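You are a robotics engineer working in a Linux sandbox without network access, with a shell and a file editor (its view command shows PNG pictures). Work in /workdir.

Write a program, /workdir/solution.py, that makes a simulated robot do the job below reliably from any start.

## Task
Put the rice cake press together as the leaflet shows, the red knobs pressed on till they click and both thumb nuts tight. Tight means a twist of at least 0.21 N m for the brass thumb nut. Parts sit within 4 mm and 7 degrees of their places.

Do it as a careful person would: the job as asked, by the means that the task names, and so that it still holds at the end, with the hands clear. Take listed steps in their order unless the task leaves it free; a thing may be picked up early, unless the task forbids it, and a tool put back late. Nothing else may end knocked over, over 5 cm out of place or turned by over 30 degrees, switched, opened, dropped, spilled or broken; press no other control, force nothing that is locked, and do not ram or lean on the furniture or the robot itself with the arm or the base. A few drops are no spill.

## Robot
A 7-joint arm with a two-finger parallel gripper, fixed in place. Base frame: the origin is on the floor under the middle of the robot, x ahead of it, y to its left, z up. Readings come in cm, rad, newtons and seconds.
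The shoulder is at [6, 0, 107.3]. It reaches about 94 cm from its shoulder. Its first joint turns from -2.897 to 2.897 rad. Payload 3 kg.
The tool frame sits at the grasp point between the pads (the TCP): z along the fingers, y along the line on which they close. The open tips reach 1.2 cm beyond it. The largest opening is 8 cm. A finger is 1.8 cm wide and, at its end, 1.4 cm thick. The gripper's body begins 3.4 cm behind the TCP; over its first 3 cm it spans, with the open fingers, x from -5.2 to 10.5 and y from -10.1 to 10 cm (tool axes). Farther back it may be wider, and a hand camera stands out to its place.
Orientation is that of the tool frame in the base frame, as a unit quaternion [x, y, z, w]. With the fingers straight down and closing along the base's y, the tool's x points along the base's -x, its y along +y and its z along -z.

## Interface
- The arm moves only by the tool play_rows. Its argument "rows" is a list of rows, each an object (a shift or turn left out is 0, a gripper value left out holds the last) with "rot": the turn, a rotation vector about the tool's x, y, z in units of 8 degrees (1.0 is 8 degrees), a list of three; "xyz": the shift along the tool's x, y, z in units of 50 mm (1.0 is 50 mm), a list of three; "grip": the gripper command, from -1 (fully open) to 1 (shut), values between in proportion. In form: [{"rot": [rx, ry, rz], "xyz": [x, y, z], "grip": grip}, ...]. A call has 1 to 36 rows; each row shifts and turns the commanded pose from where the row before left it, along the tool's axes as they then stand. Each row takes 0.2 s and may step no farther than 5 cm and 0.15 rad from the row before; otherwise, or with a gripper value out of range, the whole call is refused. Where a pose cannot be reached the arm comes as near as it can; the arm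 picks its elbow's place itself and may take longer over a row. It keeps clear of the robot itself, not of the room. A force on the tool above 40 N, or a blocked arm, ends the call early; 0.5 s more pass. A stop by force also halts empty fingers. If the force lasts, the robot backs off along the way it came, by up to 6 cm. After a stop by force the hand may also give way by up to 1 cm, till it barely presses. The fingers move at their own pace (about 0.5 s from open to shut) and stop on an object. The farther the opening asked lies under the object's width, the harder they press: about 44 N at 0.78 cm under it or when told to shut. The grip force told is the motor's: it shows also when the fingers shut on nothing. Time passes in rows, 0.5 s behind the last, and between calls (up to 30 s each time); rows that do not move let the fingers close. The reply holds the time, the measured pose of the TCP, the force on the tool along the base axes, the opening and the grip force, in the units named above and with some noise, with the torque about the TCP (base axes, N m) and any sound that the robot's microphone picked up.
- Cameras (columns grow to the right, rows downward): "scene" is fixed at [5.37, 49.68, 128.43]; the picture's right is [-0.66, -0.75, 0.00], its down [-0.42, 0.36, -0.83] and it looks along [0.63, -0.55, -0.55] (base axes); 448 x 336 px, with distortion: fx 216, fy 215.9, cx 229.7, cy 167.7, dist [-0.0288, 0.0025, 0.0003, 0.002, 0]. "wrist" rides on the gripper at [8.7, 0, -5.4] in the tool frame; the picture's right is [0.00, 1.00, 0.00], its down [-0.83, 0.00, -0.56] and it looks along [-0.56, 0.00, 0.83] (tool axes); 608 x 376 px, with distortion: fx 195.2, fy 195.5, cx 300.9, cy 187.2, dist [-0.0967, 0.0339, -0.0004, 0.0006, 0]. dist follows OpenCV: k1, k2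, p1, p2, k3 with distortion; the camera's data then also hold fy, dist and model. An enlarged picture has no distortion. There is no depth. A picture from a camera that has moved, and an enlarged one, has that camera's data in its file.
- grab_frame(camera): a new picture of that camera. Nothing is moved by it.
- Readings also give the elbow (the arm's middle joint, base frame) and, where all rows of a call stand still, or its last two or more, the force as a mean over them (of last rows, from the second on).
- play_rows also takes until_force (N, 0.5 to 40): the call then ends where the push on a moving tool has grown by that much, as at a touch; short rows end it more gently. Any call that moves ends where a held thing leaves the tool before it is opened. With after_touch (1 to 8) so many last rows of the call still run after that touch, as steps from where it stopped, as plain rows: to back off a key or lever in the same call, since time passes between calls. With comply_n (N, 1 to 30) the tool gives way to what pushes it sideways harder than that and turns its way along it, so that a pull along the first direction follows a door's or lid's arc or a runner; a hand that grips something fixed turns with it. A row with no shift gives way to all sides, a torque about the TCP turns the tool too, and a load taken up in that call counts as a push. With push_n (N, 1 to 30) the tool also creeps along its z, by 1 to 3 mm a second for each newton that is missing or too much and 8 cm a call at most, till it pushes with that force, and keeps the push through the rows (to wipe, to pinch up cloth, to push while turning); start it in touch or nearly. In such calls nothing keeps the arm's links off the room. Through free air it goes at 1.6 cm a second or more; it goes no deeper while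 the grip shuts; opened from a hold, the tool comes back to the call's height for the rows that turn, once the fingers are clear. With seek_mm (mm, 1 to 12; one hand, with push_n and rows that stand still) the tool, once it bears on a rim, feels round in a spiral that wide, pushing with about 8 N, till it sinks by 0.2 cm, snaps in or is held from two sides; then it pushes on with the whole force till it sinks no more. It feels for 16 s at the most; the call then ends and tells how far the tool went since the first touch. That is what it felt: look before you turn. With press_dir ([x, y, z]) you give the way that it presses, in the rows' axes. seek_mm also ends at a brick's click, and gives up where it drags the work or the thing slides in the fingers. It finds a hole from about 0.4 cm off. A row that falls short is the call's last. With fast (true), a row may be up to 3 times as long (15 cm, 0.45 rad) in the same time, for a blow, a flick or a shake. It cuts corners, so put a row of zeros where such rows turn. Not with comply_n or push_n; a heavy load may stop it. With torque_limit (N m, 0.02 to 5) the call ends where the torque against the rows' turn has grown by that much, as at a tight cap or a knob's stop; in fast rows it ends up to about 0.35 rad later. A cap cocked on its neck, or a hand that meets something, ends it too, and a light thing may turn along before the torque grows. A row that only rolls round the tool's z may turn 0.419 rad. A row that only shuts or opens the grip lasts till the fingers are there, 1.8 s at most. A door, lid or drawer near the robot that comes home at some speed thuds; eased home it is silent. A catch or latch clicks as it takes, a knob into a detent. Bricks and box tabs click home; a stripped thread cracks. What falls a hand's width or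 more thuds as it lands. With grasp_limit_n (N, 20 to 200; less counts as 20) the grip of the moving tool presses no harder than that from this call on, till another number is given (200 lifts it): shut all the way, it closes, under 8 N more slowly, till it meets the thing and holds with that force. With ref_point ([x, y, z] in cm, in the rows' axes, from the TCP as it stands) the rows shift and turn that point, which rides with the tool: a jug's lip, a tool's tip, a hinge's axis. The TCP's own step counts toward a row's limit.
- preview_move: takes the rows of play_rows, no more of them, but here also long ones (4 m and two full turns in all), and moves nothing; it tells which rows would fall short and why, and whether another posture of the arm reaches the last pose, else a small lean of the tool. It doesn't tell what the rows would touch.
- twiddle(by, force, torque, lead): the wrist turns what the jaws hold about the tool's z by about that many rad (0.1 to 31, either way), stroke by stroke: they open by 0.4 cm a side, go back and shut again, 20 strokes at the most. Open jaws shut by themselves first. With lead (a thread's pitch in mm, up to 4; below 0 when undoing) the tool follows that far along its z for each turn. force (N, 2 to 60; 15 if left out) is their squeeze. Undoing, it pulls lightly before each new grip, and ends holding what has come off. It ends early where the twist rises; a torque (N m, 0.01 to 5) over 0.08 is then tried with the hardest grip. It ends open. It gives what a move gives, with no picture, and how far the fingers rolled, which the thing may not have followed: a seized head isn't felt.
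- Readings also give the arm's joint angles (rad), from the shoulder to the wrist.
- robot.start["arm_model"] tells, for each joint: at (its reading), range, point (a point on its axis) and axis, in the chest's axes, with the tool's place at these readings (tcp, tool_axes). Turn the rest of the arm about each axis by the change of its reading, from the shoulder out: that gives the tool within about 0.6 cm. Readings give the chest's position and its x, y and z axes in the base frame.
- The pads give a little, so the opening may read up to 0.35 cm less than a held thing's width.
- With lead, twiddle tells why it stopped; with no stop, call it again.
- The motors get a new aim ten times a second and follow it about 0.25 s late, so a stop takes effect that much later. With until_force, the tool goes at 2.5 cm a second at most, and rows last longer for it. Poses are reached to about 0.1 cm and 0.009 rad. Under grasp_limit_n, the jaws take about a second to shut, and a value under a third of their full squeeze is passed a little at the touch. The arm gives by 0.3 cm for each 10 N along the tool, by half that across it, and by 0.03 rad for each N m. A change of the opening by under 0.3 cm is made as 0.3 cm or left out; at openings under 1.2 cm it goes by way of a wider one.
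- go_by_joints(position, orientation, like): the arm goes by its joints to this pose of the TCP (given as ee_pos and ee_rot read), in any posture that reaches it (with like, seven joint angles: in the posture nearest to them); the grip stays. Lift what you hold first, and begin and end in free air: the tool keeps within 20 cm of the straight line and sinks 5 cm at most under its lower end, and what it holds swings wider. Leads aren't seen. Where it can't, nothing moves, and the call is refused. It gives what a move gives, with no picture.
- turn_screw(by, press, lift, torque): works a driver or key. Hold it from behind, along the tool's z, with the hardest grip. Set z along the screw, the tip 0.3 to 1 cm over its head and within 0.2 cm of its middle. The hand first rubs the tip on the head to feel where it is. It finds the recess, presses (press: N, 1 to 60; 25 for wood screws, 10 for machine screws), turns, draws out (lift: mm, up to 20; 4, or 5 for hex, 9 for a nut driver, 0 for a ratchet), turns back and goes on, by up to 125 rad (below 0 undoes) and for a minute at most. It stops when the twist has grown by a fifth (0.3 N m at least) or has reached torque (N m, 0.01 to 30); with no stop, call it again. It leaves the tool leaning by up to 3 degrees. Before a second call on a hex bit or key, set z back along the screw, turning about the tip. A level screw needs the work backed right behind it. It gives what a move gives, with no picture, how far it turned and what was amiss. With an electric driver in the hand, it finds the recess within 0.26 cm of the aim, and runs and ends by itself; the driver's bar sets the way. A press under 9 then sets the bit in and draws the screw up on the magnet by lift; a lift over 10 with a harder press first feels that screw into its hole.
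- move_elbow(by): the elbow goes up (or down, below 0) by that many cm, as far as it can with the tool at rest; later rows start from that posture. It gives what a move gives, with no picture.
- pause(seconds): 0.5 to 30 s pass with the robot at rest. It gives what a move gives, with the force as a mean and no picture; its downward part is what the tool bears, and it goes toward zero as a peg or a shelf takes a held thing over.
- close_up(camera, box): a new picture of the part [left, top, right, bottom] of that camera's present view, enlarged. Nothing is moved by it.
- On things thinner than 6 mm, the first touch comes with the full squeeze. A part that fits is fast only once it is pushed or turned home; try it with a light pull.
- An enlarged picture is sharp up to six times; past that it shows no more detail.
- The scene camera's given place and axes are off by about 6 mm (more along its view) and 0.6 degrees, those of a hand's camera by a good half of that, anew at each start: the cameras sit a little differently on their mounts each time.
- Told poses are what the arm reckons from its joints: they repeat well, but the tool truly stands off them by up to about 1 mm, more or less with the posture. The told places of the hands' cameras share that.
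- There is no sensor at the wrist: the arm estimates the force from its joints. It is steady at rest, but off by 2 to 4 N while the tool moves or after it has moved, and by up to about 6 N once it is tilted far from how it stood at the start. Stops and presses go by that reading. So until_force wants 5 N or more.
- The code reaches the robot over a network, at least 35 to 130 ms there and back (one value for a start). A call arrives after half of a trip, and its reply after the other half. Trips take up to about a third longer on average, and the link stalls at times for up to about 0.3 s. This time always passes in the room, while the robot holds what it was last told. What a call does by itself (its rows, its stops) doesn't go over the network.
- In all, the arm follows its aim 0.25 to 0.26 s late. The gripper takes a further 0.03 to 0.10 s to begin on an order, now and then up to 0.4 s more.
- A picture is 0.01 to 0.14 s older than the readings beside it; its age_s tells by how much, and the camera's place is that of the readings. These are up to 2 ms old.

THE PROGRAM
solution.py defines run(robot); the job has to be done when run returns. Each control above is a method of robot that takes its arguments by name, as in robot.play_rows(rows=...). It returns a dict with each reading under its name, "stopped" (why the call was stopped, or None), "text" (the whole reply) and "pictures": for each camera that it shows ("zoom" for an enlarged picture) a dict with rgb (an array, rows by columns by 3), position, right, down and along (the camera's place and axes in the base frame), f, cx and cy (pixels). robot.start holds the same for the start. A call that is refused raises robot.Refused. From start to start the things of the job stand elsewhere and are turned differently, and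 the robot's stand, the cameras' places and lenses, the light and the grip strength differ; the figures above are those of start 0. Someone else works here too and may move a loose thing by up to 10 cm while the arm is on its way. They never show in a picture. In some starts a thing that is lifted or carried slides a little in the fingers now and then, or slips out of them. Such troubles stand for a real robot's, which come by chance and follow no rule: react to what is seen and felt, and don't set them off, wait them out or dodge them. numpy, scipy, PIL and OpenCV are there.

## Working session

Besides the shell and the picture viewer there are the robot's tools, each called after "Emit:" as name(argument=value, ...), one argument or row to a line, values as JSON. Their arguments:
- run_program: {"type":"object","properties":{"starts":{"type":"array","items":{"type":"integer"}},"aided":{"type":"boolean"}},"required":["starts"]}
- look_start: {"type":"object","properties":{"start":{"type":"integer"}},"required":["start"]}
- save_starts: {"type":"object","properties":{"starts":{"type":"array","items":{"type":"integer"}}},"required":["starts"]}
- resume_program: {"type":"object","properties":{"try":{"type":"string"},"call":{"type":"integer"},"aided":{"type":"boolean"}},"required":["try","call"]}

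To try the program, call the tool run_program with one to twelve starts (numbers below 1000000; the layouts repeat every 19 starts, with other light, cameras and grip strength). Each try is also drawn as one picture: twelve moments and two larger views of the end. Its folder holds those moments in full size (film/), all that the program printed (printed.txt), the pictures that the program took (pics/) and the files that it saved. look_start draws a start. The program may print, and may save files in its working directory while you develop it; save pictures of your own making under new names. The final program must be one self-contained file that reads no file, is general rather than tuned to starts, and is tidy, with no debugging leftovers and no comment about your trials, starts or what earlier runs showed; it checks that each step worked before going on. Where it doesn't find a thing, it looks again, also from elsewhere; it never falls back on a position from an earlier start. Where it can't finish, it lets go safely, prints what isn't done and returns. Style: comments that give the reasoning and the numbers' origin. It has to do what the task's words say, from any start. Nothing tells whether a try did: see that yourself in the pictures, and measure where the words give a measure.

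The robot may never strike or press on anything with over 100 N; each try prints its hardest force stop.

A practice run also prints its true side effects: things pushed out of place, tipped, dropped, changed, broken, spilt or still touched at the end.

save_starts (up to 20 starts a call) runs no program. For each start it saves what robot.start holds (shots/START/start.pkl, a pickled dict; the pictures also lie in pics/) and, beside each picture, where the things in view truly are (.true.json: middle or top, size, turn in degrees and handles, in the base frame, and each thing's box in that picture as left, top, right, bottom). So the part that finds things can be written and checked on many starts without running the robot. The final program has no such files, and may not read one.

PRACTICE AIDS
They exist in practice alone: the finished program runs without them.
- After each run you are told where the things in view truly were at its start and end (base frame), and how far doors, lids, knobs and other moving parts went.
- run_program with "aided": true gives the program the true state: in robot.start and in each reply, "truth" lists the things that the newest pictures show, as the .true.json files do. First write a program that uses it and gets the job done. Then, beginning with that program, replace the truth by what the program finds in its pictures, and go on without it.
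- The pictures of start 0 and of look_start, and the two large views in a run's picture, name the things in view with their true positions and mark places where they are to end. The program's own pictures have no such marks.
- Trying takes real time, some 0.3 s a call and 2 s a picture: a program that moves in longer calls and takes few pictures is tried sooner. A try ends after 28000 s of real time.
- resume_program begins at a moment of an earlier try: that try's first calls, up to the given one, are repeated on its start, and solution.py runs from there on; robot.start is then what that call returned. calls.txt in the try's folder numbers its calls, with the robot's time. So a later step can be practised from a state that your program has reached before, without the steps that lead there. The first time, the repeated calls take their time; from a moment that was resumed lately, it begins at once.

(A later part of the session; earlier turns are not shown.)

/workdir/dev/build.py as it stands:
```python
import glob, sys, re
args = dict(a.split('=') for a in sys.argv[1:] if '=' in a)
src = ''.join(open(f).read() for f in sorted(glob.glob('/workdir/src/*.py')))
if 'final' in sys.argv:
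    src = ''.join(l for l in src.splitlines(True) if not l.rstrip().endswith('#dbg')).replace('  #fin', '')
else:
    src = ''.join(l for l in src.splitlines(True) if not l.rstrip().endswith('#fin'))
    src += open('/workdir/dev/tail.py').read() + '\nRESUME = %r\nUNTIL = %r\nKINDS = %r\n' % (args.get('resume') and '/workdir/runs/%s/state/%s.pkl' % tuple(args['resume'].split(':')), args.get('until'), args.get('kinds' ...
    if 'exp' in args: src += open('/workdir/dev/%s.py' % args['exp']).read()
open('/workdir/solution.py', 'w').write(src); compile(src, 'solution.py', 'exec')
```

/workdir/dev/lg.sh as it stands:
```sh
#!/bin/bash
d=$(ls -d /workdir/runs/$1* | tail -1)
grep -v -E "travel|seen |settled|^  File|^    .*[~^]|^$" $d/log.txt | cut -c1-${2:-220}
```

View /workdir/runs/060_start32/film.png

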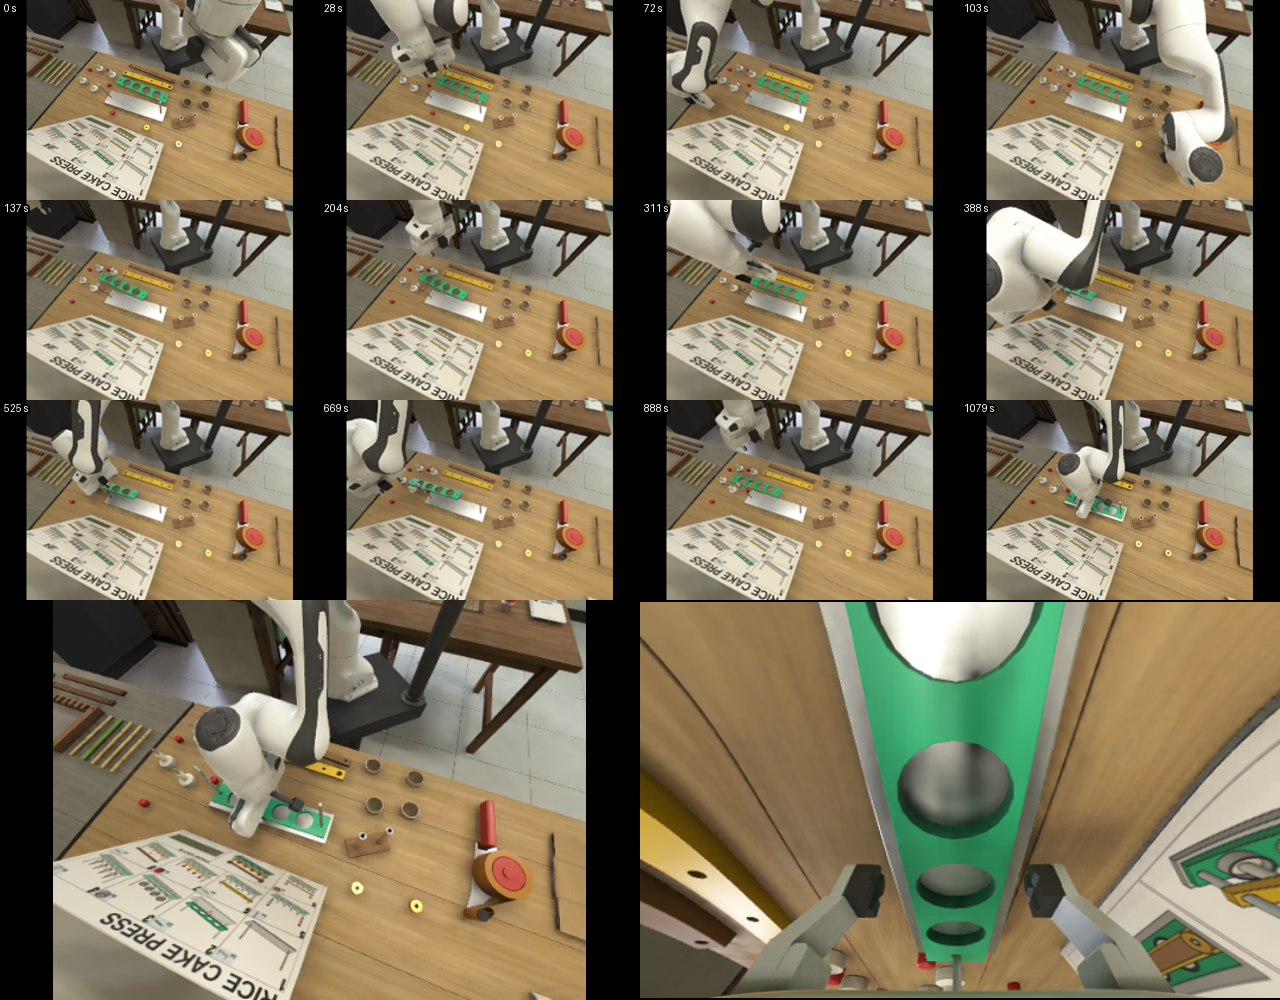

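```bash
cd /workdir; cp -r src src_bak10; python3 dev/build.py; grep -c SABOTAGE solution.py
```

```text
0
```

Emit:
run_program(
  starts=[40,42,43,44,45,48,49,50,51,52,53,54],
)

```text
start 40: the program ran to its end; ended at 1613 s after 774 calls; force stops 0; side effects: none; picture: runs/061_start40/film.png
truly, at the start (base frame, cm): press base middle [47.1, 35.8, 81.1], turned -42.0 degrees; green mould plate middle [38.9, 30.4, 73.5], turned -45.0 degrees; yellow press bar middle [27.3, 31.0, 73.6], turned -43.0 degrees; wooden top bar middle [28.1, 19.7, 73.6], turned -44.0 degrees; steel mould ring middle [9.3, 55.5, 74.2], turned -131.0 degrees; white tamper middle [52.9, 6.2, 76.7], turned 179.0 degrees; steel mould ring middle [20.5, 60.3, 74.2], turned 68.0 degrees; white tamper middle [73.7, 8.3, 76.7], turned -84.0 degrees; steel mould ring middle [25.4, 50.6, 74.2], turned 23.0 degrees; white tamper middle [57.1, 12.1, 76.7], turned 145.0 degrees; steel mould ring middle [15.9, 66.2, 74.2], turned -45.0 degrees; white tamper middle [58.5, -1.7, 76.7], turned -65.0 degrees; guide tube middle [33.0, 70.2, 79.4], turned -67.0 degrees; guide tube middle [35.4, 64.6, 79.4], turned -67.0 degrees; red knob middle [46.5, 9.0, 73.9], turned -71.0 degrees; red knob middle [69.9, 18.3, 73.9], turned -154.0 degrees
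truly, at the end (base frame, cm): press base middle [47.0, 35.8, 81.1], turned -42.0 degrees; green mould plate middle [47.1, 35.8, 74.8], turned -42.0 degrees; yellow press bar middle [47.2, 35.8, 79.9], turned -42.0 degrees; wooden top bar middle [47.0, 35.8, 86.4], turned -42.0 degrees; steel mould ring middle [44.5, 38.0, 75.5], turned -30.0 degrees; white tamper middle [39.6, 42.6, 78.0], turned -104.0 degrees; steel mould ring middle [49.6, 33.5, 75.5], turned 30.0 degrees; white tamper middle [54.8, 29.0, 78.0], turned -56.0 degrees; steel mould ring middle [39.6, 42.7, 75.5], turned 23.0 degrees; white tamper middle [44.6, 38.1, 78.0], turned 169.0 degrees; steel mould ring middle [54.8, 29.0, 75.5], turned -41.0 degrees; white tamper middle [49.7, 33.5, 78.0], turned -15.0 degrees; guide tube middle [58.3, 25.6, 80.5], turned -110.0 degrees; guide tube middle [35.8, 46.0, 80.5], turned -74.0 degrees; red knob middle [39.6, 42.6, 81.5], turned -158.0 degrees; red knob middle [49.7, 33.5, 81.5], turned -160.0 degrees
Looking again, since the knob slipped out.
Looking again, since the knob slipped out.
The press is put together: the knobs have clicked and both nuts are tight.

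start 42: the program ran to its end; ended at 1515 s after 699 calls; force stops 0; side effects: none; picture: runs/061_start42/film.png
truly, at the start (base frame, cm): press base middle [47.7, 42.0, 81.1], turned -44.0 degrees; green mould plate middle [45.3, 30.1, 73.5], turned -46.0 degrees; yellow press bar middle [35.5, 28.7, 73.6], turned -44.0 degrees; wooden top bar middle [30.0, 25.7, 73.6], turned -41.0 degrees; steel mould ring middle [19.5, 70.0, 74.2], turned -69.0 degrees; white tamper middle [64.0, 13.7, 76.7], turned 87.0 degrees; steel mould ring middle [13.0, 58.7, 74.2], turned 103.0 degrees; white tamper middle [69.7, 6.7, 76.7], turned 16.0 degrees; steel mould ring middle [29.3, 45.5, 74.2], turned 19.0 degrees; white tamper middle [76.7, 18.7, 76.7], turned -152.0 degrees; steel mould ring middle [36.4, 73.1, 74.2], turned 176.0 degrees; white tamper middle [49.7, 12.7, 76.7], turned -68.0 degrees; guide tube middle [28.8, 62.9, 79.4], turned -38.0 degrees; guide tube middle [33.5, 59.2, 79.4], turned -38.0 degrees; red knob middle [69.5, 33.4, 73.9], turned 129.0 degrees; red knob middle [74.0, 11.8, 73.9], turned -69.0 degrees
truly, at the end (base frame, cm): press base middle [47.7, 42.0, 81.1], turned -44.0 degrees; green mould plate middle [47.7, 42.0, 74.8], turned -44.0 degrees; yellow press bar middle [47.7, 42.0, 79.9], turned -45.0 degrees; wooden top bar middle [47.7, 42.0, 86.4], turned -44.0 degrees; steel mould ring middle [50.0, 39.6, 75.5], turned -131.0 degrees; white tamper middle [45.3, 44.4, 78.0], turned 126.0 degrees; steel mould ring middle [45.3, 44.4, 75.5], turned 47.0 degrees; white tamper middle [50.0, 39.6, 78.0], turned 56.0 degrees; steel mould ring middle [40.5, 49.1, 75.5], turned 65.0 degrees; white tamper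 middle [55.0, 34.9, 78.0], turned 61.0 degrees; steel mould ring middle [55.0, 34.9, 75.5], turned 152.0 degrees; white tamper middle [40.4, 49.1, 78.0], turned -40.0 degrees; guide tube middle [58.6, 31.4, 80.5], turned -72.0 degrees; guide tube middle [36.8, 52.6, 80.5], turned -43.0 degrees; red knob middle [55.0, 34.9, 81.5], turned -62.0 degrees; red knob middle [45.3, 44.4, 81.5], turned -28.0 degrees
Looking again, since the ring slipped out.
Looking again, since the press bar slipped out.
Looking again, since the press bar slipped out.
The press is put together: the knobs have clicked and both nuts are tight.

start 43: the program ran to its end; ended at 1239 s after 596 calls; force stops 0; side effects: none; picture: runs/061_start43/film.png
truly, at the start (base frame, cm): press base middle [53.8, -32.8, 81.1], turned -135.0 degrees; green mould plate middle [46.0, -25.9, 73.5], turned -136.0 degrees; yellow press bar middle [38.8, -22.4, 73.6], turned -134.0 degrees; wooden top bar middle [37.5, -14.0, 73.6], turned -129.0 degrees; steel mould ring middle [74.6, 11.0, 74.2], turned 80.0 degrees; white tamper middle [16.3, -31.2, 76.7], turned 90.0 degrees; steel mould ring middle [60.0, -8.1, 74.2], turned -62.0 degrees; white tamper middle [4.1, -39.6, 76.7], turned -119.0 degrees; steel mould ring middle [91.5, -10.2, 74.2], turned 21.0 degrees; white tamper middle [14.4, -42.5, 76.7], turned -107.0 degrees; steel mould ring middle [72.5, 0.3, 74.2], turned -129.0 degrees; white tamper middle [27.4, -41.5, 76.7], turned -26.0 degrees; guide tube middle [77.1, -13.0, 79.4], turned -120.0 degrees; guide tube middle [74.1, -18.2, 79.4], turned -120.0 degrees; red knob middle [43.1, -52.5, 73.9], turned -94.0 degrees; red knob middle [24.0, -60.9, 73.9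], turned -152.0 degrees
truly, at the end (base frame, cm): press base middle [53.8, -32.7, 81.1], turned -135.0 degrees; green mould plate middle [53.8, -32.8, 74.8], turned -135.0 degrees; yellow press bar middle [53.8, -32.8, 79.9], turned -135.0 degrees; wooden top bar middle [53.8, -32.8, 86.4], turned -135.0 degrees; steel mould ring middle [51.4, -35.3, 75.5], turned 47.0 degrees; white tamper middle [61.1, -25.7, 78.0], turned 52.0 degrees; steel mould ring middle [61.1, -25.6, 75.5], turned -46.0 degrees; white tamper middle [56.2, -30.3, 78.0], turned -62.0 degrees; steel mould ring middle [46.5, -40.0, 75.5], turned -138.0 degrees; white tamper middle [51.4, -35.3, 78.0], turned -62.0 degrees; steel mould ring middle [56.2, -30.4, 75.5], turned -156.0 degrees; white tamper middle [46.5, -40.0, 78.0], turned 2.0 degrees; guide tube middle [43.0, -43.5, 80.5], turned -158.0 degrees; guide tube middle [64.5, -22.0, 80.5], turned -124.0 degrees; red knob middle [46.5, -40.0, 81.5], turned 74.0 degrees; red knob middle [51.4, -35.3, 81.5], turned -149.0 degrees
The press is put together: the knobs have clicked and both nuts are tight.

start 44: the program ran to its end; ended at 1283 s after 618 calls; force stops 0; side effects: none; picture: runs/061_start44/film.png
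truly, at the start (base frame, cm): press base middle [50.9, 48.2, 81.1], turned -49.0 degrees; green mould plate middle [44.6, 38.5, 73.5], turned -45.0 degrees; yellow press bar middle [41.5, 31.5, 73.6], turned -42.0 degrees; wooden top bar middle [35.3, 29.4, 73.6], turned -46.0 degrees; steel mould ring middle [11.8, 57.6, 74.2], turned 66.0 degrees; white tamper middle [54.8, 12.8, 76.7], turned -50.0 degrees; steel mould ring middle [18.6, 44.0, 74.2], turned 179.0 degrees; white tamper middle [70.5, 5.3, 76.7], turned 43.0 degrees; steel mould ring middle [31.2, 64.9, 74.2], turned -27.0 degrees; white tamper middle [59.3, 5.2, 76.7], turned -65.0 degrees; steel mould ring middle [24.1, 59.6, 74.2], turned 24.0 degrees; white tamper middle [70.5, 27.1, 76.7], turned 135.0 degrees; guide tube middle [34.7, 76.7, 79.4], turned -36.0 degrees; guide tube middle [39.5, 73.1, 79.4], turned -36.0 degrees; red knob middle [64.7, 47.2, 73.9], turned -108.0 degrees; red knob middle [65.4, 23.1, 73.9], turned -110.0 degrees
truly, at the end (base frame, cm): press base middle [50.9, 48.1, 81.1], turned -49.0 degrees; green mould plate middle [50.8, 48.1, 74.8], turned -49.0 degrees; yellow press bar middle [50.8, 48.1, 79.9], turned -49.0 degrees; wooden top bar middle [50.8, 48.2, 86.4], turned -49.0 degrees; steel mould ring middle [48.6, 50.7, 75.5], turned 35.0 degrees; white tamper middle [44.1, 55.9, 78.0], turned -20.0 degrees; steel mould ring middle [44.1, 55.8, 75.5], turned -176.0 degrees; white tamper middle [53.0, 45.5, 78.0], turned 90.0 degrees; steel mould ring middle [57.6, 40.5, 75.5], turned -147.0 degrees; white tamper middle [48.7, 50.7, 78.0], turned -24.0 degrees; steel mould ring middle [53.0, 45.5, 75.5], turned -11.0 degrees; white tamper middle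 [57.5, 40.6, 78.0], turned 152.0 degrees; guide tube middle [60.8, 36.7, 80.5], turned -75.0 degrees; guide tube middle [40.8, 59.6, 80.5], turned -35.0 degrees; red knob middle [48.7, 50.7, 81.5], turned -113.0 degrees; red knob middle [44.1, 55.9, 81.5], turned -45.0 degrees
The press is put together: the knobs have clicked and both nuts are tight.

start 45: the program ran to its end; ended at 1401 s after 647 calls; force stops 0; side effects: none; picture: runs/061_start45/film.png
truly, at the start (base frame, cm): press base middle [31.1, 52.3, 81.1], turned -47.0 degrees; green mould plate middle [23.4, 45.6, 73.5], turned -43.0 degrees; yellow press bar middle [19.4, 38.0, 73.6], turned -46.0 degrees; wooden top bar middle [17.3, 31.2, 73.6], turned -44.0 degrees; steel mould ring middle [2.6, 53.9, 74.2], turned 104.0 degrees; white tamper middle [49.0, 34.9, 76.7], turned -72.0 degrees; steel mould ring middle [-15.1, 68.3, 74.2], turned -98.0 degrees; white tamper middle [55.3, 19.4, 76.7], turned -53.0 degrees; steel mould ring middle [9.1, 70.1, 74.2], turned -166.0 degrees; white tamper middle [38.3, 16.3, 76.7], turned 144.0 degrees; steel mould ring middle [-2.6, 82.3, 74.2], turned 54.0 degrees; white tamper middle [46.5, 8.4, 76.7], turned -67.0 degrees; guide tube middle [13.4, 83.6, 79.4], turned -73.0 degrees; guide tube middle [15.2, 77.9, 79.4], turned -73.0 degrees; red knob middle [46.1, 25.9, 73.9], turned 64.0 degrees; red knob middle [39.2, 29.7, 73.9], turned 122.0 degrees
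truly, at the end (base frame, cm): press base middle [31.1, 52.3, 81.1], turned -47.0 degrees; green mould plate middle [31.0, 52.4, 74.8], turned -47.0 degrees; yellow press bar middle [31.1, 52.4, 79.9], turned -48.0 degrees; wooden top bar middle [31.0, 52.3, 86.4], turned -47.0 degrees; steel mould ring middle [24.2, 59.9, 75.5], turned 110.0 degrees; white tamper middle [37.9, 45.0, 78.0], turned -161.0 degrees; steel mould ring middle [33.4, 50.0, 75.5], turned -138.0 degrees; white tamper middle [33.4, 50.0, 78.0], turned -10.0 degrees; steel mould ring middle [28.7, 54.9, 75.5], turned 176.0 degrees; white tamper middle [24.3, 59.9, 78.0], turned -149.0 degrees; steel mould ring middle [37.9, 44.9, 75.5], turned -47.0 degrees; white tamper middle [28.8, 54.9, 78.0], turned -90.0 degrees; guide tube middle [41.4, 41.2, 80.5], turned -115.0 degrees; guide tube middle [20.8, 63.5, 80.5], turned -75.0 degrees; red knob middle [28.8, 54.9, 81.5], turned 94.0 degrees; red knob middle [24.3, 59.9, 81.5], turned 9.0 degrees
Looking again, since the press bar has moved.
The press is put together: the knobs have clicked and both nuts are tight.

start 48: the program ran to its end; ended at 1428 s after 712 calls; force stops 0; side effects: none; picture: runs/061_start48/film.png
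truly, at the start (base frame, cm): press base middle [36.2, 48.3, 81.1], turned -40.0 degrees; green mould plate middle [27.5, 41.2, 73.5], turned -44.0 degrees; yellow press bar middle [26.2, 33.3, 73.6], turned -45.0 degrees; wooden top bar middle [19.2, 30.2, 73.6], turned -44.0 degrees; steel mould ring middle [6.1, 50.7, 74.2], turned 101.0 degrees; white tamper middle [33.9, 15.0, 76.7], turned -39.0 degrees; steel mould ring middle [19.3, 82.3, 74.2], turned 46.0 degrees; white tamper middle [53.6, 18.2, 76.7], turned -17.0 degrees; steel mould ring middle [-1.4, 68.1, 74.2], turned 106.0 degrees; white tamper middle [45.6, 5.2, 76.7], turned 0.0 degrees; steel mould ring middle [3.9, 73.7, 74.2], turned -59.0 degrees; white tamper middle [52.0, 26.5, 76.7], turned -126.0 degrees; guide tube middle [13.0, 70.6, 79.4], turned -56.0 degrees; guide tube middle [16.4, 65.7, 79.4], turned -56.0 degrees; red knob middle [61.2, 42.2, 73.9], turned 79.0 degrees; red knob middle [40.9, 17.1, 73.9], turned 5.0 degrees
truly, at the end (base frame, cm): press base middle [36.2, 48.3, 81.1], turned -40.0 degrees; green mould plate middle [36.2, 48.4, 74.8], turned -40.0 degrees; yellow press bar middle [36.3, 48.4, 79.9], turned -41.0 degrees; wooden top bar middle [36.2, 48.4, 86.4], turned -40.0 degrees; steel mould ring middle [28.5, 55.1, 75.5], turned 107.0 degrees; white tamper middle [28.6, 55.1, 78.0], turned -109.0 degrees; steel mould ring middle [43.9, 41.9, 75.5], turned -90.0 degrees; white tamper middle [38.9, 46.3, 78.0], turned 26.0 degrees; steel mould ring middle [33.7, 50.6, 75.5], turned 72.0 degrees; white tamper middle [33.8, 50.7, 78.0], turned 54.0 degrees; steel mould ring middle [38.9, 46.3, 75.5], turned -94.0 degrees; white tamper middle [43.9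, 41.8, 78.0], turned -10.0 degrees; guide tube middle [47.8, 38.5, 80.5], turned -96.0 degrees; guide tube middle [24.7, 58.2, 80.5], turned -63.0 degrees; red knob middle [43.9, 41.8, 81.5], turned -142.0 degrees; red knob middle [28.6, 55.1, 81.5], turned -102.0 degrees
The press is put together: the knobs have clicked and both nuts are tight.

start 49: the program ran to its end; ended at 894 s after 312 calls; force stops 0; side effects: none; picture: runs/061_start49/film.png
truly, at the start (base frame, cm): press base middle [51.2, 59.8, 81.1], turned -39.0 degrees; green mould plate middle [45.6, 46.1, 73.5], turned 143.0 degrees; yellow press bar middle [36.6, 41.9, 73.6], turned -45.0 degrees; wooden top bar middle [33.3, 38.2, 73.6], turned -45.0 degrees; steel mould ring middle [5.1, 64.6, 74.2], turned -8.0 degrees; white tamper middle [60.2, 30.6, 76.7], turned -43.0 degrees; steel mould ring middle [28.4, 83.7, 74.2], turned 89.0 degrees; white tamper middle [52.6, 18.3, 76.7], turned -140.0 degrees; steel mould ring middle [21.2, 61.1, 74.2], turned -158.0 degrees; white tamper middle [75.4, 25.1, 76.7], turned 41.0 degrees; steel mould ring middle [14.0, 76.8, 74.2], turned -37.0 degrees; white tamper middle [60.2, 15.2, 76.7], turned 117.0 degrees; guide tube middle [24.9, 74.4, 79.4], turned -67.0 degrees; guide tube middle [27.2, 68.9, 79.4], turned -67.0 degrees; red knob middle [65.4, 40.8, 73.9], turned -69.0 degrees; red knob middle [69.8, 28.8, 73.9], turned 2.0 degrees
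truly, at the end (base frame, cm): press base middle [51.2, 59.8, 81.1], turned -39.0 degrees; green mould plate middle [51.1, 59.9, 74.8], turned 142.0 degrees; yellow press bar middle [36.6, 41.9, 73.6], turned -45.0 degrees; wooden top bar middle [33.3, 38.2, 73.6], turned -45.0 degrees; steel mould ring middle [48.4, 62.0, 75.5], turned -173.0 degrees; white tamper middle [60.2, 30.6, 76.7], turned -43.0 degrees; steel mould ring middle [33.0, 86.8, 74.2], turned 89.0 degrees; white tamper middle [52.6, 18.3, 76.7], turned -140.0 degrees; steel mould ring middle [43.1, 66.3, 75.5], turned -59.0 degrees; white tamper middle [75.4, 25.1, 76.7], turned 41.0 degrees; steel mould ring middle [53.8, 57.8, 75.5], turned -64.0 degrees; white tamper middle [60.2, 15.2, 76.7], turned 117.0 degrees; guide tube middle [24.9, 74.4, 79.4], turned -67.0 degrees; guide tube middle [27.2, 68.9, 79.4], turned -67.0 degrees; red knob middle [65.4, 40.8, 73.9], turned -69.0 degrees; red knob middle [69.8, 28.8, 73.9], turned 2.0 degrees
Looking again, since the ring has moved.
Looking again, since the hand cannot get at the ring.
Looking again, since the hand cannot get at the ring.
Looking again, since the hand cannot get at the ring.
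Looking again, since the hand cannot get at the ring.
Looking again, since the hand cannot get at the ring.
Looking again, since the hand cannot get at the ring.
Looking again, since the hand cannot get at the ring.
Looking again, since the hand cannot get at the ring.
Looking again, since the hand cannot get at the ring.
Looking again, since the hand cannot get at the ring.
Looking again, since the hand cannot get at the ring.
Looking again, since the hand cannot get at the ring.
Looking again, since the hand cannot get at the ring.
Looking again, since the hand cannot get at the ring.
Giving up, since the hand cannot get at the ring. Not done: ring, tamper, tamper, tamper, tamper, tube, tube, press bar, knob, knob, knob, knob, top bar, nut, nut.

start 50: the program ran to its end; ended at 1614 s after 729 calls; force stops 0; side effects: none; picture: runs/061_start50/film.png
truly, at the start (base frame, cm): press base middle [67.2, 8.3, 81.1], turned -101.0 degrees; green mould plate middle [54.0, 9.0, 73.5], turned -90.0 degrees; yellow press bar middle [45.4, 8.0, 73.6], turned -91.0 degrees; wooden top bar middle [38.8, 5.6, 73.6], turned -88.0 degrees; steel mould ring middle [39.7, 30.7, 74.2], turned 162.0 degrees; white tamper middle [64.0, -14.4, 76.7], turned 53.0 degrees; steel mould ring middle [48.4, 30.7, 74.2], turned -91.0 degrees; white tamper middle [52.6, -30.1, 76.7], turned 113.0 degrees; steel mould ring middle [40.6, 47.9, 74.2], turned 87.0 degrees; white tamper middle [46.5, -13.7, 76.7], turned 123.0 degrees; steel mould ring middle [49.7, 44.3, 74.2], turned -11.0 degrees; white tamper middle [63.3, -27.3, 76.7], turned 173.0 degrees; guide tube middle [61.7, 38.8, 79.4], turned -99.0 degrees; guide tube middle [60.8, 32.9, 79.4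], turned -99.0 degrees; red knob middle [72.1, -18.2, 73.9], turned 146.0 degrees; red knob middle [52.8, -22.8, 73.9], turned -126.0 degrees
truly, at the end (base frame, cm): press base middle [67.2, 8.3, 81.1], turned -101.0 degrees; green mould plate middle [67.2, 8.2, 74.8], turned -101.0 degrees; yellow press bar middle [67.2, 8.3, 79.9], turned -101.0 degrees; wooden top bar middle [67.2, 8.3, 86.4], turned -101.0 degrees; steel mould ring middle [69.2, 18.3, 75.5], turned 145.0 degrees; white tamper middle [66.4, 4.9, 78.0], turned 48.0 degrees; steel mould ring middle [67.9, 11.6, 75.5], turned -114.0 degrees; white tamper middle [67.9, 11.6, 78.0], turned 156.0 degrees; steel mould ring middle [66.5, 4.9, 75.5], turned 39.0 degrees; white tamper middle [69.2, 18.3, 78.0], turned 147.0 degrees; steel mould ring middle [65.3, -1.8, 75.5], turned 167.0 degrees; white tamper middle [65.3, -1.7, 78.0], turned -159.0 degrees; guide tube middle [64.2, -6.7, 80.5], turned -139.0 degrees; guide tube middle [70.2, 23.2, 80.5], turned -108.0 degrees; red knob middle [66.4, 4.9, 81.5], turned -146.0 degrees; red knob middle [67.9, 11.6, 81.5], turned -87.0 degrees
Looking again, since the ring slipped out.
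The press is put together: the knobs have clicked and both nuts are tight.

start 51: the program ran to its end; ended at 1382 s after 647 calls; force stops 0; side effects: none; picture: runs/061_start51/film.png
truly, at the start (base frame, cm): press base middle [45.4, 38.5, 81.1], turned -42.0 degrees; green mould plate middle [38.7, 29.7, 73.5], turned -48.0 degrees; yellow press bar middle [33.4, 24.9, 73.6], turned -45.0 degrees; wooden top bar middle [28.9, 20.8, 73.6], turned -49.0 degrees; steel mould ring middle [12.3, 37.7, 74.2], turned -161.0 degrees; white tamper middle [52.3, 12.6, 76.7], turned 137.0 degrees; steel mould ring middle [3.1, 46.6, 74.2], turned -162.0 degrees; white tamper middle [64.9, 18.1, 76.7], turned 81.0 degrees; steel mould ring middle [10.2, 54.5, 74.2], turned 140.0 degrees; white tamper middle [59.0, 3.9, 76.7], turned -40.0 degrees; steel mould ring middle [18.4, 49.2, 74.2], turned -15.0 degrees; white tamper middle [70.6, 9.2, 76.7], turned 52.0 degrees; guide tube middle [22.3, 58.6, 79.4], turned -13.0 degrees; guide tube middle [28.1, 57.2, 79.4], turned -13.0 degrees; red knob middle [54.3, 6.7, 73.9], turned -149.0 degrees; red knob middle [56.1, 19.0, 73.9], turned 107.0 degrees
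truly, at the end (base frame, cm): press base middle [45.3, 38.5, 81.1], turned -42.0 degrees; green mould plate middle [45.4, 38.5, 74.8], turned -42.0 degrees; yellow press bar middle [45.4, 38.5, 79.9], turned -42.0 degrees; wooden top bar middle [45.3, 38.5, 86.4], turned -42.0 degrees; steel mould ring middle [37.8, 45.3, 75.5], turned -174.0 degrees; white tamper middle [37.9, 45.3, 78.0], turned 167.0 degrees; steel mould ring middle [42.8, 40.8, 75.5], turned 150.0 degrees; white tamper middle [48.0, 36.1, 78.0], turned 110.0 degrees; steel mould ring middle [53.0, 31.8, 75.5], turned 50.0 degrees; white tamper middle [42.8, 40.7, 78.0], turned -6.0 degrees; steel mould ring middle [48.0, 36.2, 75.5], turned -32.0 degrees; white tamper middle [53.0, 31.8, 78.0], turned 89.0 degrees; guide tube middle [34.1, 48.7, 80.5], turned -27.0 degrees; guide tube middle [56.7, 28.3, 80.5], turned -56.0 degrees; red knob middle [37.9, 45.3, 81.5], turned 109.0 degrees; red knob middle [42.8, 40.7, 81.5], turned 140.0 degrees
Looking again, since the ring slipped out.
The press is put together: the knobs have clicked and both nuts are tight.

start 52: the program ran to its end; ended at 1705 s after 749 calls; force stops 0; side effects: none; picture: runs/061_start52/film.png
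truly, at the start (base frame, cm): press base middle [60.9, 29.7, 81.1], turned -43.0 degrees; green mould plate middle [52.8, 24.1, 73.5], turned -46.0 degrees; yellow press bar middle [51.7, 14.1, 73.6], turned -50.0 degrees; wooden top bar middle [33.7, 21.1, 73.6], turned -46.0 degrees; steel mould ring middle [43.0, 68.3, 74.2], turned -30.0 degrees; white tamper middle [66.4, -2.5, 76.7], turned 51.0 degrees; steel mould ring middle [30.5, 44.8, 74.2], turned -124.0 degrees; white tamper middle [87.1, 4.2, 76.7], turned 140.0 degrees; steel mould ring middle [36.6, 39.9, 74.2], turned -42.0 degrees; white tamper middle [87.8, 13.2, 76.7], turned -110.0 degrees; steel mould ring middle [13.9, 48.0, 74.2], turned 99.0 degrees; white tamper middle [79.3, 8.0, 76.7], turned 119.0 degrees; guide tube middle [40.9, 54.6, 79.4], turned -42.0 degrees; guide tube middle [45.4, 50.6, 79.4], turned -42.0 degrees; red knob middle [82.4, 18.2, 73.9], turned 68.0 degrees; red knob middle [57.9, -2.1, 73.9], turned 175.0 degrees
truly, at the end (base frame, cm): press base middle [60.8, 29.7, 81.1], turned -43.0 degrees; green mould plate middle [60.8, 29.7, 74.8], turned -43.0 degrees; yellow press bar middle [60.8, 29.7, 79.9], turned -43.0 degrees; wooden top bar middle [60.8, 29.7, 86.4], turned -43.0 degrees; steel mould ring middle [68.3, 22.7, 75.5], turned -152.0 degrees; white tamper middle [53.2, 36.7, 78.0], turned 80.0 degrees; steel mould ring middle [63.3, 27.4, 75.5], turned -160.0 degrees; white tamper middle [63.3, 27.4, 78.0], turned -179.0 degrees; steel mould ring middle [58.4, 32.1, 75.5], turned -68.0 degrees; white tamper middle [68.2, 22.7, 78.0], turned -153.0 degrees; steel mould ring middle [53.3, 36.7, 75.5], turned 117.0 degrees; white tamper middle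 [58.3, 32.0, 78.0], turned -90.0 degrees; guide tube middle [71.9, 19.3, 80.5], turned -94.0 degrees; guide tube middle [49.7, 40.1, 80.5], turned -50.0 degrees; red knob middle [68.2, 22.7, 81.5], turned -131.0 degrees; red knob middle [53.2, 36.7, 81.5], turned -114.0 degrees
Looking again, since the tamper slipped out.
Looking again, since the tamper slipped out.
The press is put together: the knobs have clicked and both nuts are tight.

start 53: the program ran to its end; ended at 1280 s after 613 calls; force stops 0; side effects: none; picture: runs/061_start53/film.png
truly, at the start (base frame, cm): press base middle [71.8, -2.0, 81.1], turned -93.0 degrees; green mould plate middle [60.9, 2.9, 73.5], turned -93.0 degrees; yellow press bar middle [52.0, 3.9, 73.6], turned -92.0 degrees; wooden top bar middle [45.7, 4.8, 73.6], turned -88.0 degrees; steel mould ring middle [61.4, 44.3, 74.2], turned -22.0 degrees; white tamper middle [55.5, -19.8, 76.7], turned 57.0 degrees; steel mould ring middle [46.3, 41.0, 74.2], turned -60.0 degrees; white tamper middle [44.3, -18.4, 76.7], turned 46.0 degrees; steel mould ring middle [77.0, 47.6, 74.2], turned -140.0 degrees; white tamper middle [49.4, -29.5, 76.7], turned 61.0 degrees; steel mould ring middle [82.5, 34.3, 74.2], turned 77.0 degrees; white tamper middle [85.0, -31.8, 76.7], turned 139.0 degrees; guide tube middle [69.4, 34.4, 79.4], turned -89.0 degrees; guide tube middle [69.5, 28.4, 79.4], turned -89.0 degrees; red knob middle [78.6, -29.9, 73.9], turned 78.0 degrees; red knob middle [63.0, -18.1, 73.9], turned 17.0 degrees
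truly, at the end (base frame, cm): press base middle [71.8, -2.0, 81.1], turned -93.0 degrees; green mould plate middle [71.7, -1.9, 74.8], turned -93.0 degrees; yellow press bar middle [71.7, -1.9, 79.9], turned -93.0 degrees; wooden top bar middle [71.8, -2.0, 86.4], turned -92.0 degrees; steel mould ring middle [71.9, 1.5, 75.5], turned -63.0 degrees; white tamper middle [71.5, -5.3, 78.0], turned 80.0 degrees; steel mould ring middle [72.3, 8.3, 75.5], turned -148.0 degrees; white tamper middle [72.3, 8.3, 78.0], turned -29.0 degrees; steel mould ring middle [71.2, -12.1, 75.5], turned 55.0 degrees; white tamper middle [71.9, 1.5, 78.0], turned 95.0 degrees; steel mould ring middle [71.5, -5.3, 75.5], turned -51.0 degrees; white tamper middle [71.2, -12.1, 78.0], turned -99.0 degrees; guide tube middle [71.0, -17.1, 80.5], turned -131.0 degrees; guide tube middle [72.5, 13.2, 80.5], turned -101.0 degrees; red knob middle [71.2, -12.1, 81.5], turned -121.0 degrees; red knob middle [72.3, 8.3, 81.5], turned 15.0 degrees
The press is put together: the knobs have clicked and both nuts are tight.

start 54: the program ran to its end; ended at 1317 s after 631 calls; force stops 0; side effects: none; picture: runs/061_start54/film.png
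truly, at the start (base frame, cm): press base middle [47.0, 43.6, 81.1], turned -44.0 degrees; green mould plate middle [41.0, 35.0, 73.5], turned 134.0 degrees; yellow press bar middle [34.9, 29.8, 73.6], turned -48.0 degrees; wooden top bar middle [22.6, 31.7, 73.6], turned -47.0 degrees; steel mould ring middle [4.8, 67.1, 74.2], turned -131.0 degrees; white tamper middle [75.3, 29.0, 76.7], turned 136.0 degrees; steel mould ring middle [10.2, 57.6, 74.2], turned -146.0 degrees; white tamper middle [61.6, 8.1, 76.7], turned -149.0 degrees; steel mould ring middle [16.6, 70.6, 74.2], turned 123.0 degrees; white tamper middle [66.4, 24.7, 76.7], turned 151.0 degrees; steel mould ring middle [36.7, 78.0, 74.2], turned -152.0 degrees; white tamper middle [70.4, 14.9, 76.7], turned -38.0 degrees; guide tube middle [27.4, 69.0, 79.4], turned -48.0 degrees; guide tube middle [31.5, 64.6, 79.4], turned -48.0 degrees; red knob middle [64.7, 38.4, 73.9], turned -11.0 degrees; red knob middle [52.3, 51.4, 73.9], turned -178.0 degrees
truly, at the end (base frame, cm): press base middle [46.9, 43.6, 81.1], turned -44.0 degrees; green mould plate middle [47.0, 43.5, 74.8], turned 136.0 degrees; yellow press bar middle [46.9, 43.5, 79.9], turned -44.0 degrees; wooden top bar middle [46.9, 43.6, 86.4], turned -44.0 degrees; steel mould ring middle [44.6, 45.9, 75.5], turned -169.0 degrees; white tamper middle [54.2, 36.4, 78.0], turned -173.0 degrees; steel mould ring middle [39.8, 50.7, 75.5], turned -142.0 degrees; white tamper middle [39.7, 50.6, 78.0], turned -126.0 degrees; steel mould ring middle [49.4, 41.2, 75.5], turned 85.0 degrees; white tamper middle [44.6, 45.9, 78.0], turned 167.0 degrees; steel mould ring middle [54.3, 36.5, 75.5], turned 134.0 degrees; white tamper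 middle [49.3, 41.3, 78.0], turned 2.0 degrees; guide tube middle [57.8, 33.0, 80.5], turned -112.0 degrees; guide tube middle [36.0, 54.2, 80.5], turned -67.0 degrees; red knob middle [49.3, 41.3, 81.5], turned 23.0 degrees; red knob middle [44.6, 45.9, 81.5], turned 89.0 degrees
Looking again, since the press bar is not where it was.
Looking again, since the press bar is not where it was.
The press is put together: the knobs have clicked and both nuts are tight.
```

```bash
cd /workdir; dev/lg.sh 061_start49 170 | sed -n '/===== ring3/,$p' | head -24; dev/lg.sh 061_start49 170 | grep =====; dev/lg.sh 061_start54 170 | sed -n '/===== pressbar0/,/===== knob0/p' | head -40
```

```text
 127   223 ===== ring3
 127   223 CLEAR ring ring [28.41 83.76 73.  ]
 130   238 located ring [28.37 83.78 73.  ] 0.0 1.0
 130   238 grasp ring 195 -22 71.7
 132   243 last look [0.41 0.39 0.  ] 0.0
 132   243 TROUBLE the ring has moved [28.3  82.63 77.39] 6.01 
 145   265 slab base [0.87]
 145   265 slab press bar [0.79, 0.79]
 145   265 slab top bar [0.77, 0.77]
 153   285 inspect ring [33.  86.8 74.2] 0.0 -> [32.96 86.81 74.16] lean 1 0.95
 153   285 CLEAR ring None None
 153   285 TROUBLE the hand cannot get at the ring [16.29 75.6  84.72] 8.0 
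 165   330 slab base [0.79]
 165   330 slab press bar [0.7, 0.72]
 165   330 slab top bar [0.89, 0.89]
 165   330 CLEAR ring None None
 165   330 TROUBLE the hand cannot get at the ring [ 73.09  40.75 106.48] 8.0 
 177   374 slab base [0.91]
 177   374 slab press bar [0.77, 0.77]
 177   374 slab top bar [0.84, 0.84]
 177   374 CLEAR ring None None
 177   374 TROUBLE the hand cannot get at the ring [  4.5   69.45 106.52] 8.0 
 189   418 slab base [0.88]
 189   418 slab press bar [0.76, 0.75]
  22    37 ===== plate0
  50    98 ===== ring0
  77   144 ===== ring1
 106   191 ===== ring2
 127   223 ===== ring3
 283   482 ===== pressbar0
 285   485 slab press bar []
 285   485 TROUBLE the press bar is not where it was [39.34 33.8  93.52] 8.0 
 297   503 slab base [0.85]
 297   503 slab press bar [0.31, 0.74]
 297   503 slab top bar [0.82, 0.82]
 299   512 slab press bar []
 299   512 TROUBLE the press bar is not where it was [39.58 34.   93.5 ] 8.0 
 311   531 slab base [0.87]
 311   531 slab press bar [0.63, 0.63]
 311   531 slab top bar [0.85, 0.86]
 313   540 slab press bar [0.59]
 313   540 located press bar [34.82 29.67 73.  ] -47.44 0.59
 313   540 grasp press bar 87 0 34.8
 315   544 last look [-0.   -0.14  0.05] 0.81
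 318   549 gripped press bar 3.15 33.6
 319   549 hold press bar [-0.    0.03  0.09] 0.7 0.91 3.15 
 322   553 measured post [57.82 33.1  73.  ] [-0.02  0.04] 0.88 from [-4.3 -5.2 12. ]
 324   556 measured post [35.98 54.22 73.  ] [-0.03  0.01] 0.79 from [-4.3 -5.3 12. ]
 324   556 posts apart 30.386
 324   556 aim press bar 89 0
 325   556 hold press bar [-0.   -0.01 -0.  ] -0.0 0.78 3.15 
 327   560 hold press bar [-0. -0.  0.] -0.0 0.84 3.15 
 330   565 hold press bar [-0.   -0.01  0.  ] 0.0 0.89 3.15 
 330   565 thread press bar 16.2 depth 0.61
 330   565 level 0.0 [-0.6, -0.5, 0.0]
 334   572 hold press bar [-0.    0.01 -0.  ] -0.0 0.88 3.15 
 334   572 thread press bar 12.8 depth 0.65
 334   572 level 0.01 [-0.9, -1.3, -0.5]
 338   579 hold press bar [ 0.08 -0.   -0.02] -2.8 0.91 3.16 
 338   579 thread press bar 8.7 depth -0.36
 338   579 STIR 0.12
 340   587 hold press bar [-0.   -0.    0.01] -0.6 0.97 3.15 
 340   587 thread press bar 8.7 depth 0.08
 340   587 STIR 0.2
 342   595 hold press bar [ 0.06  0.01 -0.04] -0.2 0.94 3.15 
 342   595 thread press bar 8.7 depth 0.47
 342   595 level 1.86 [-0.2, -0.3, -1.0]
 345   601 home press bar 0.08 [0.9, -1.5, 2.1]
 347   602 after press bar [ 0.   -0.02 -0.08] 0.56 -0.6
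```

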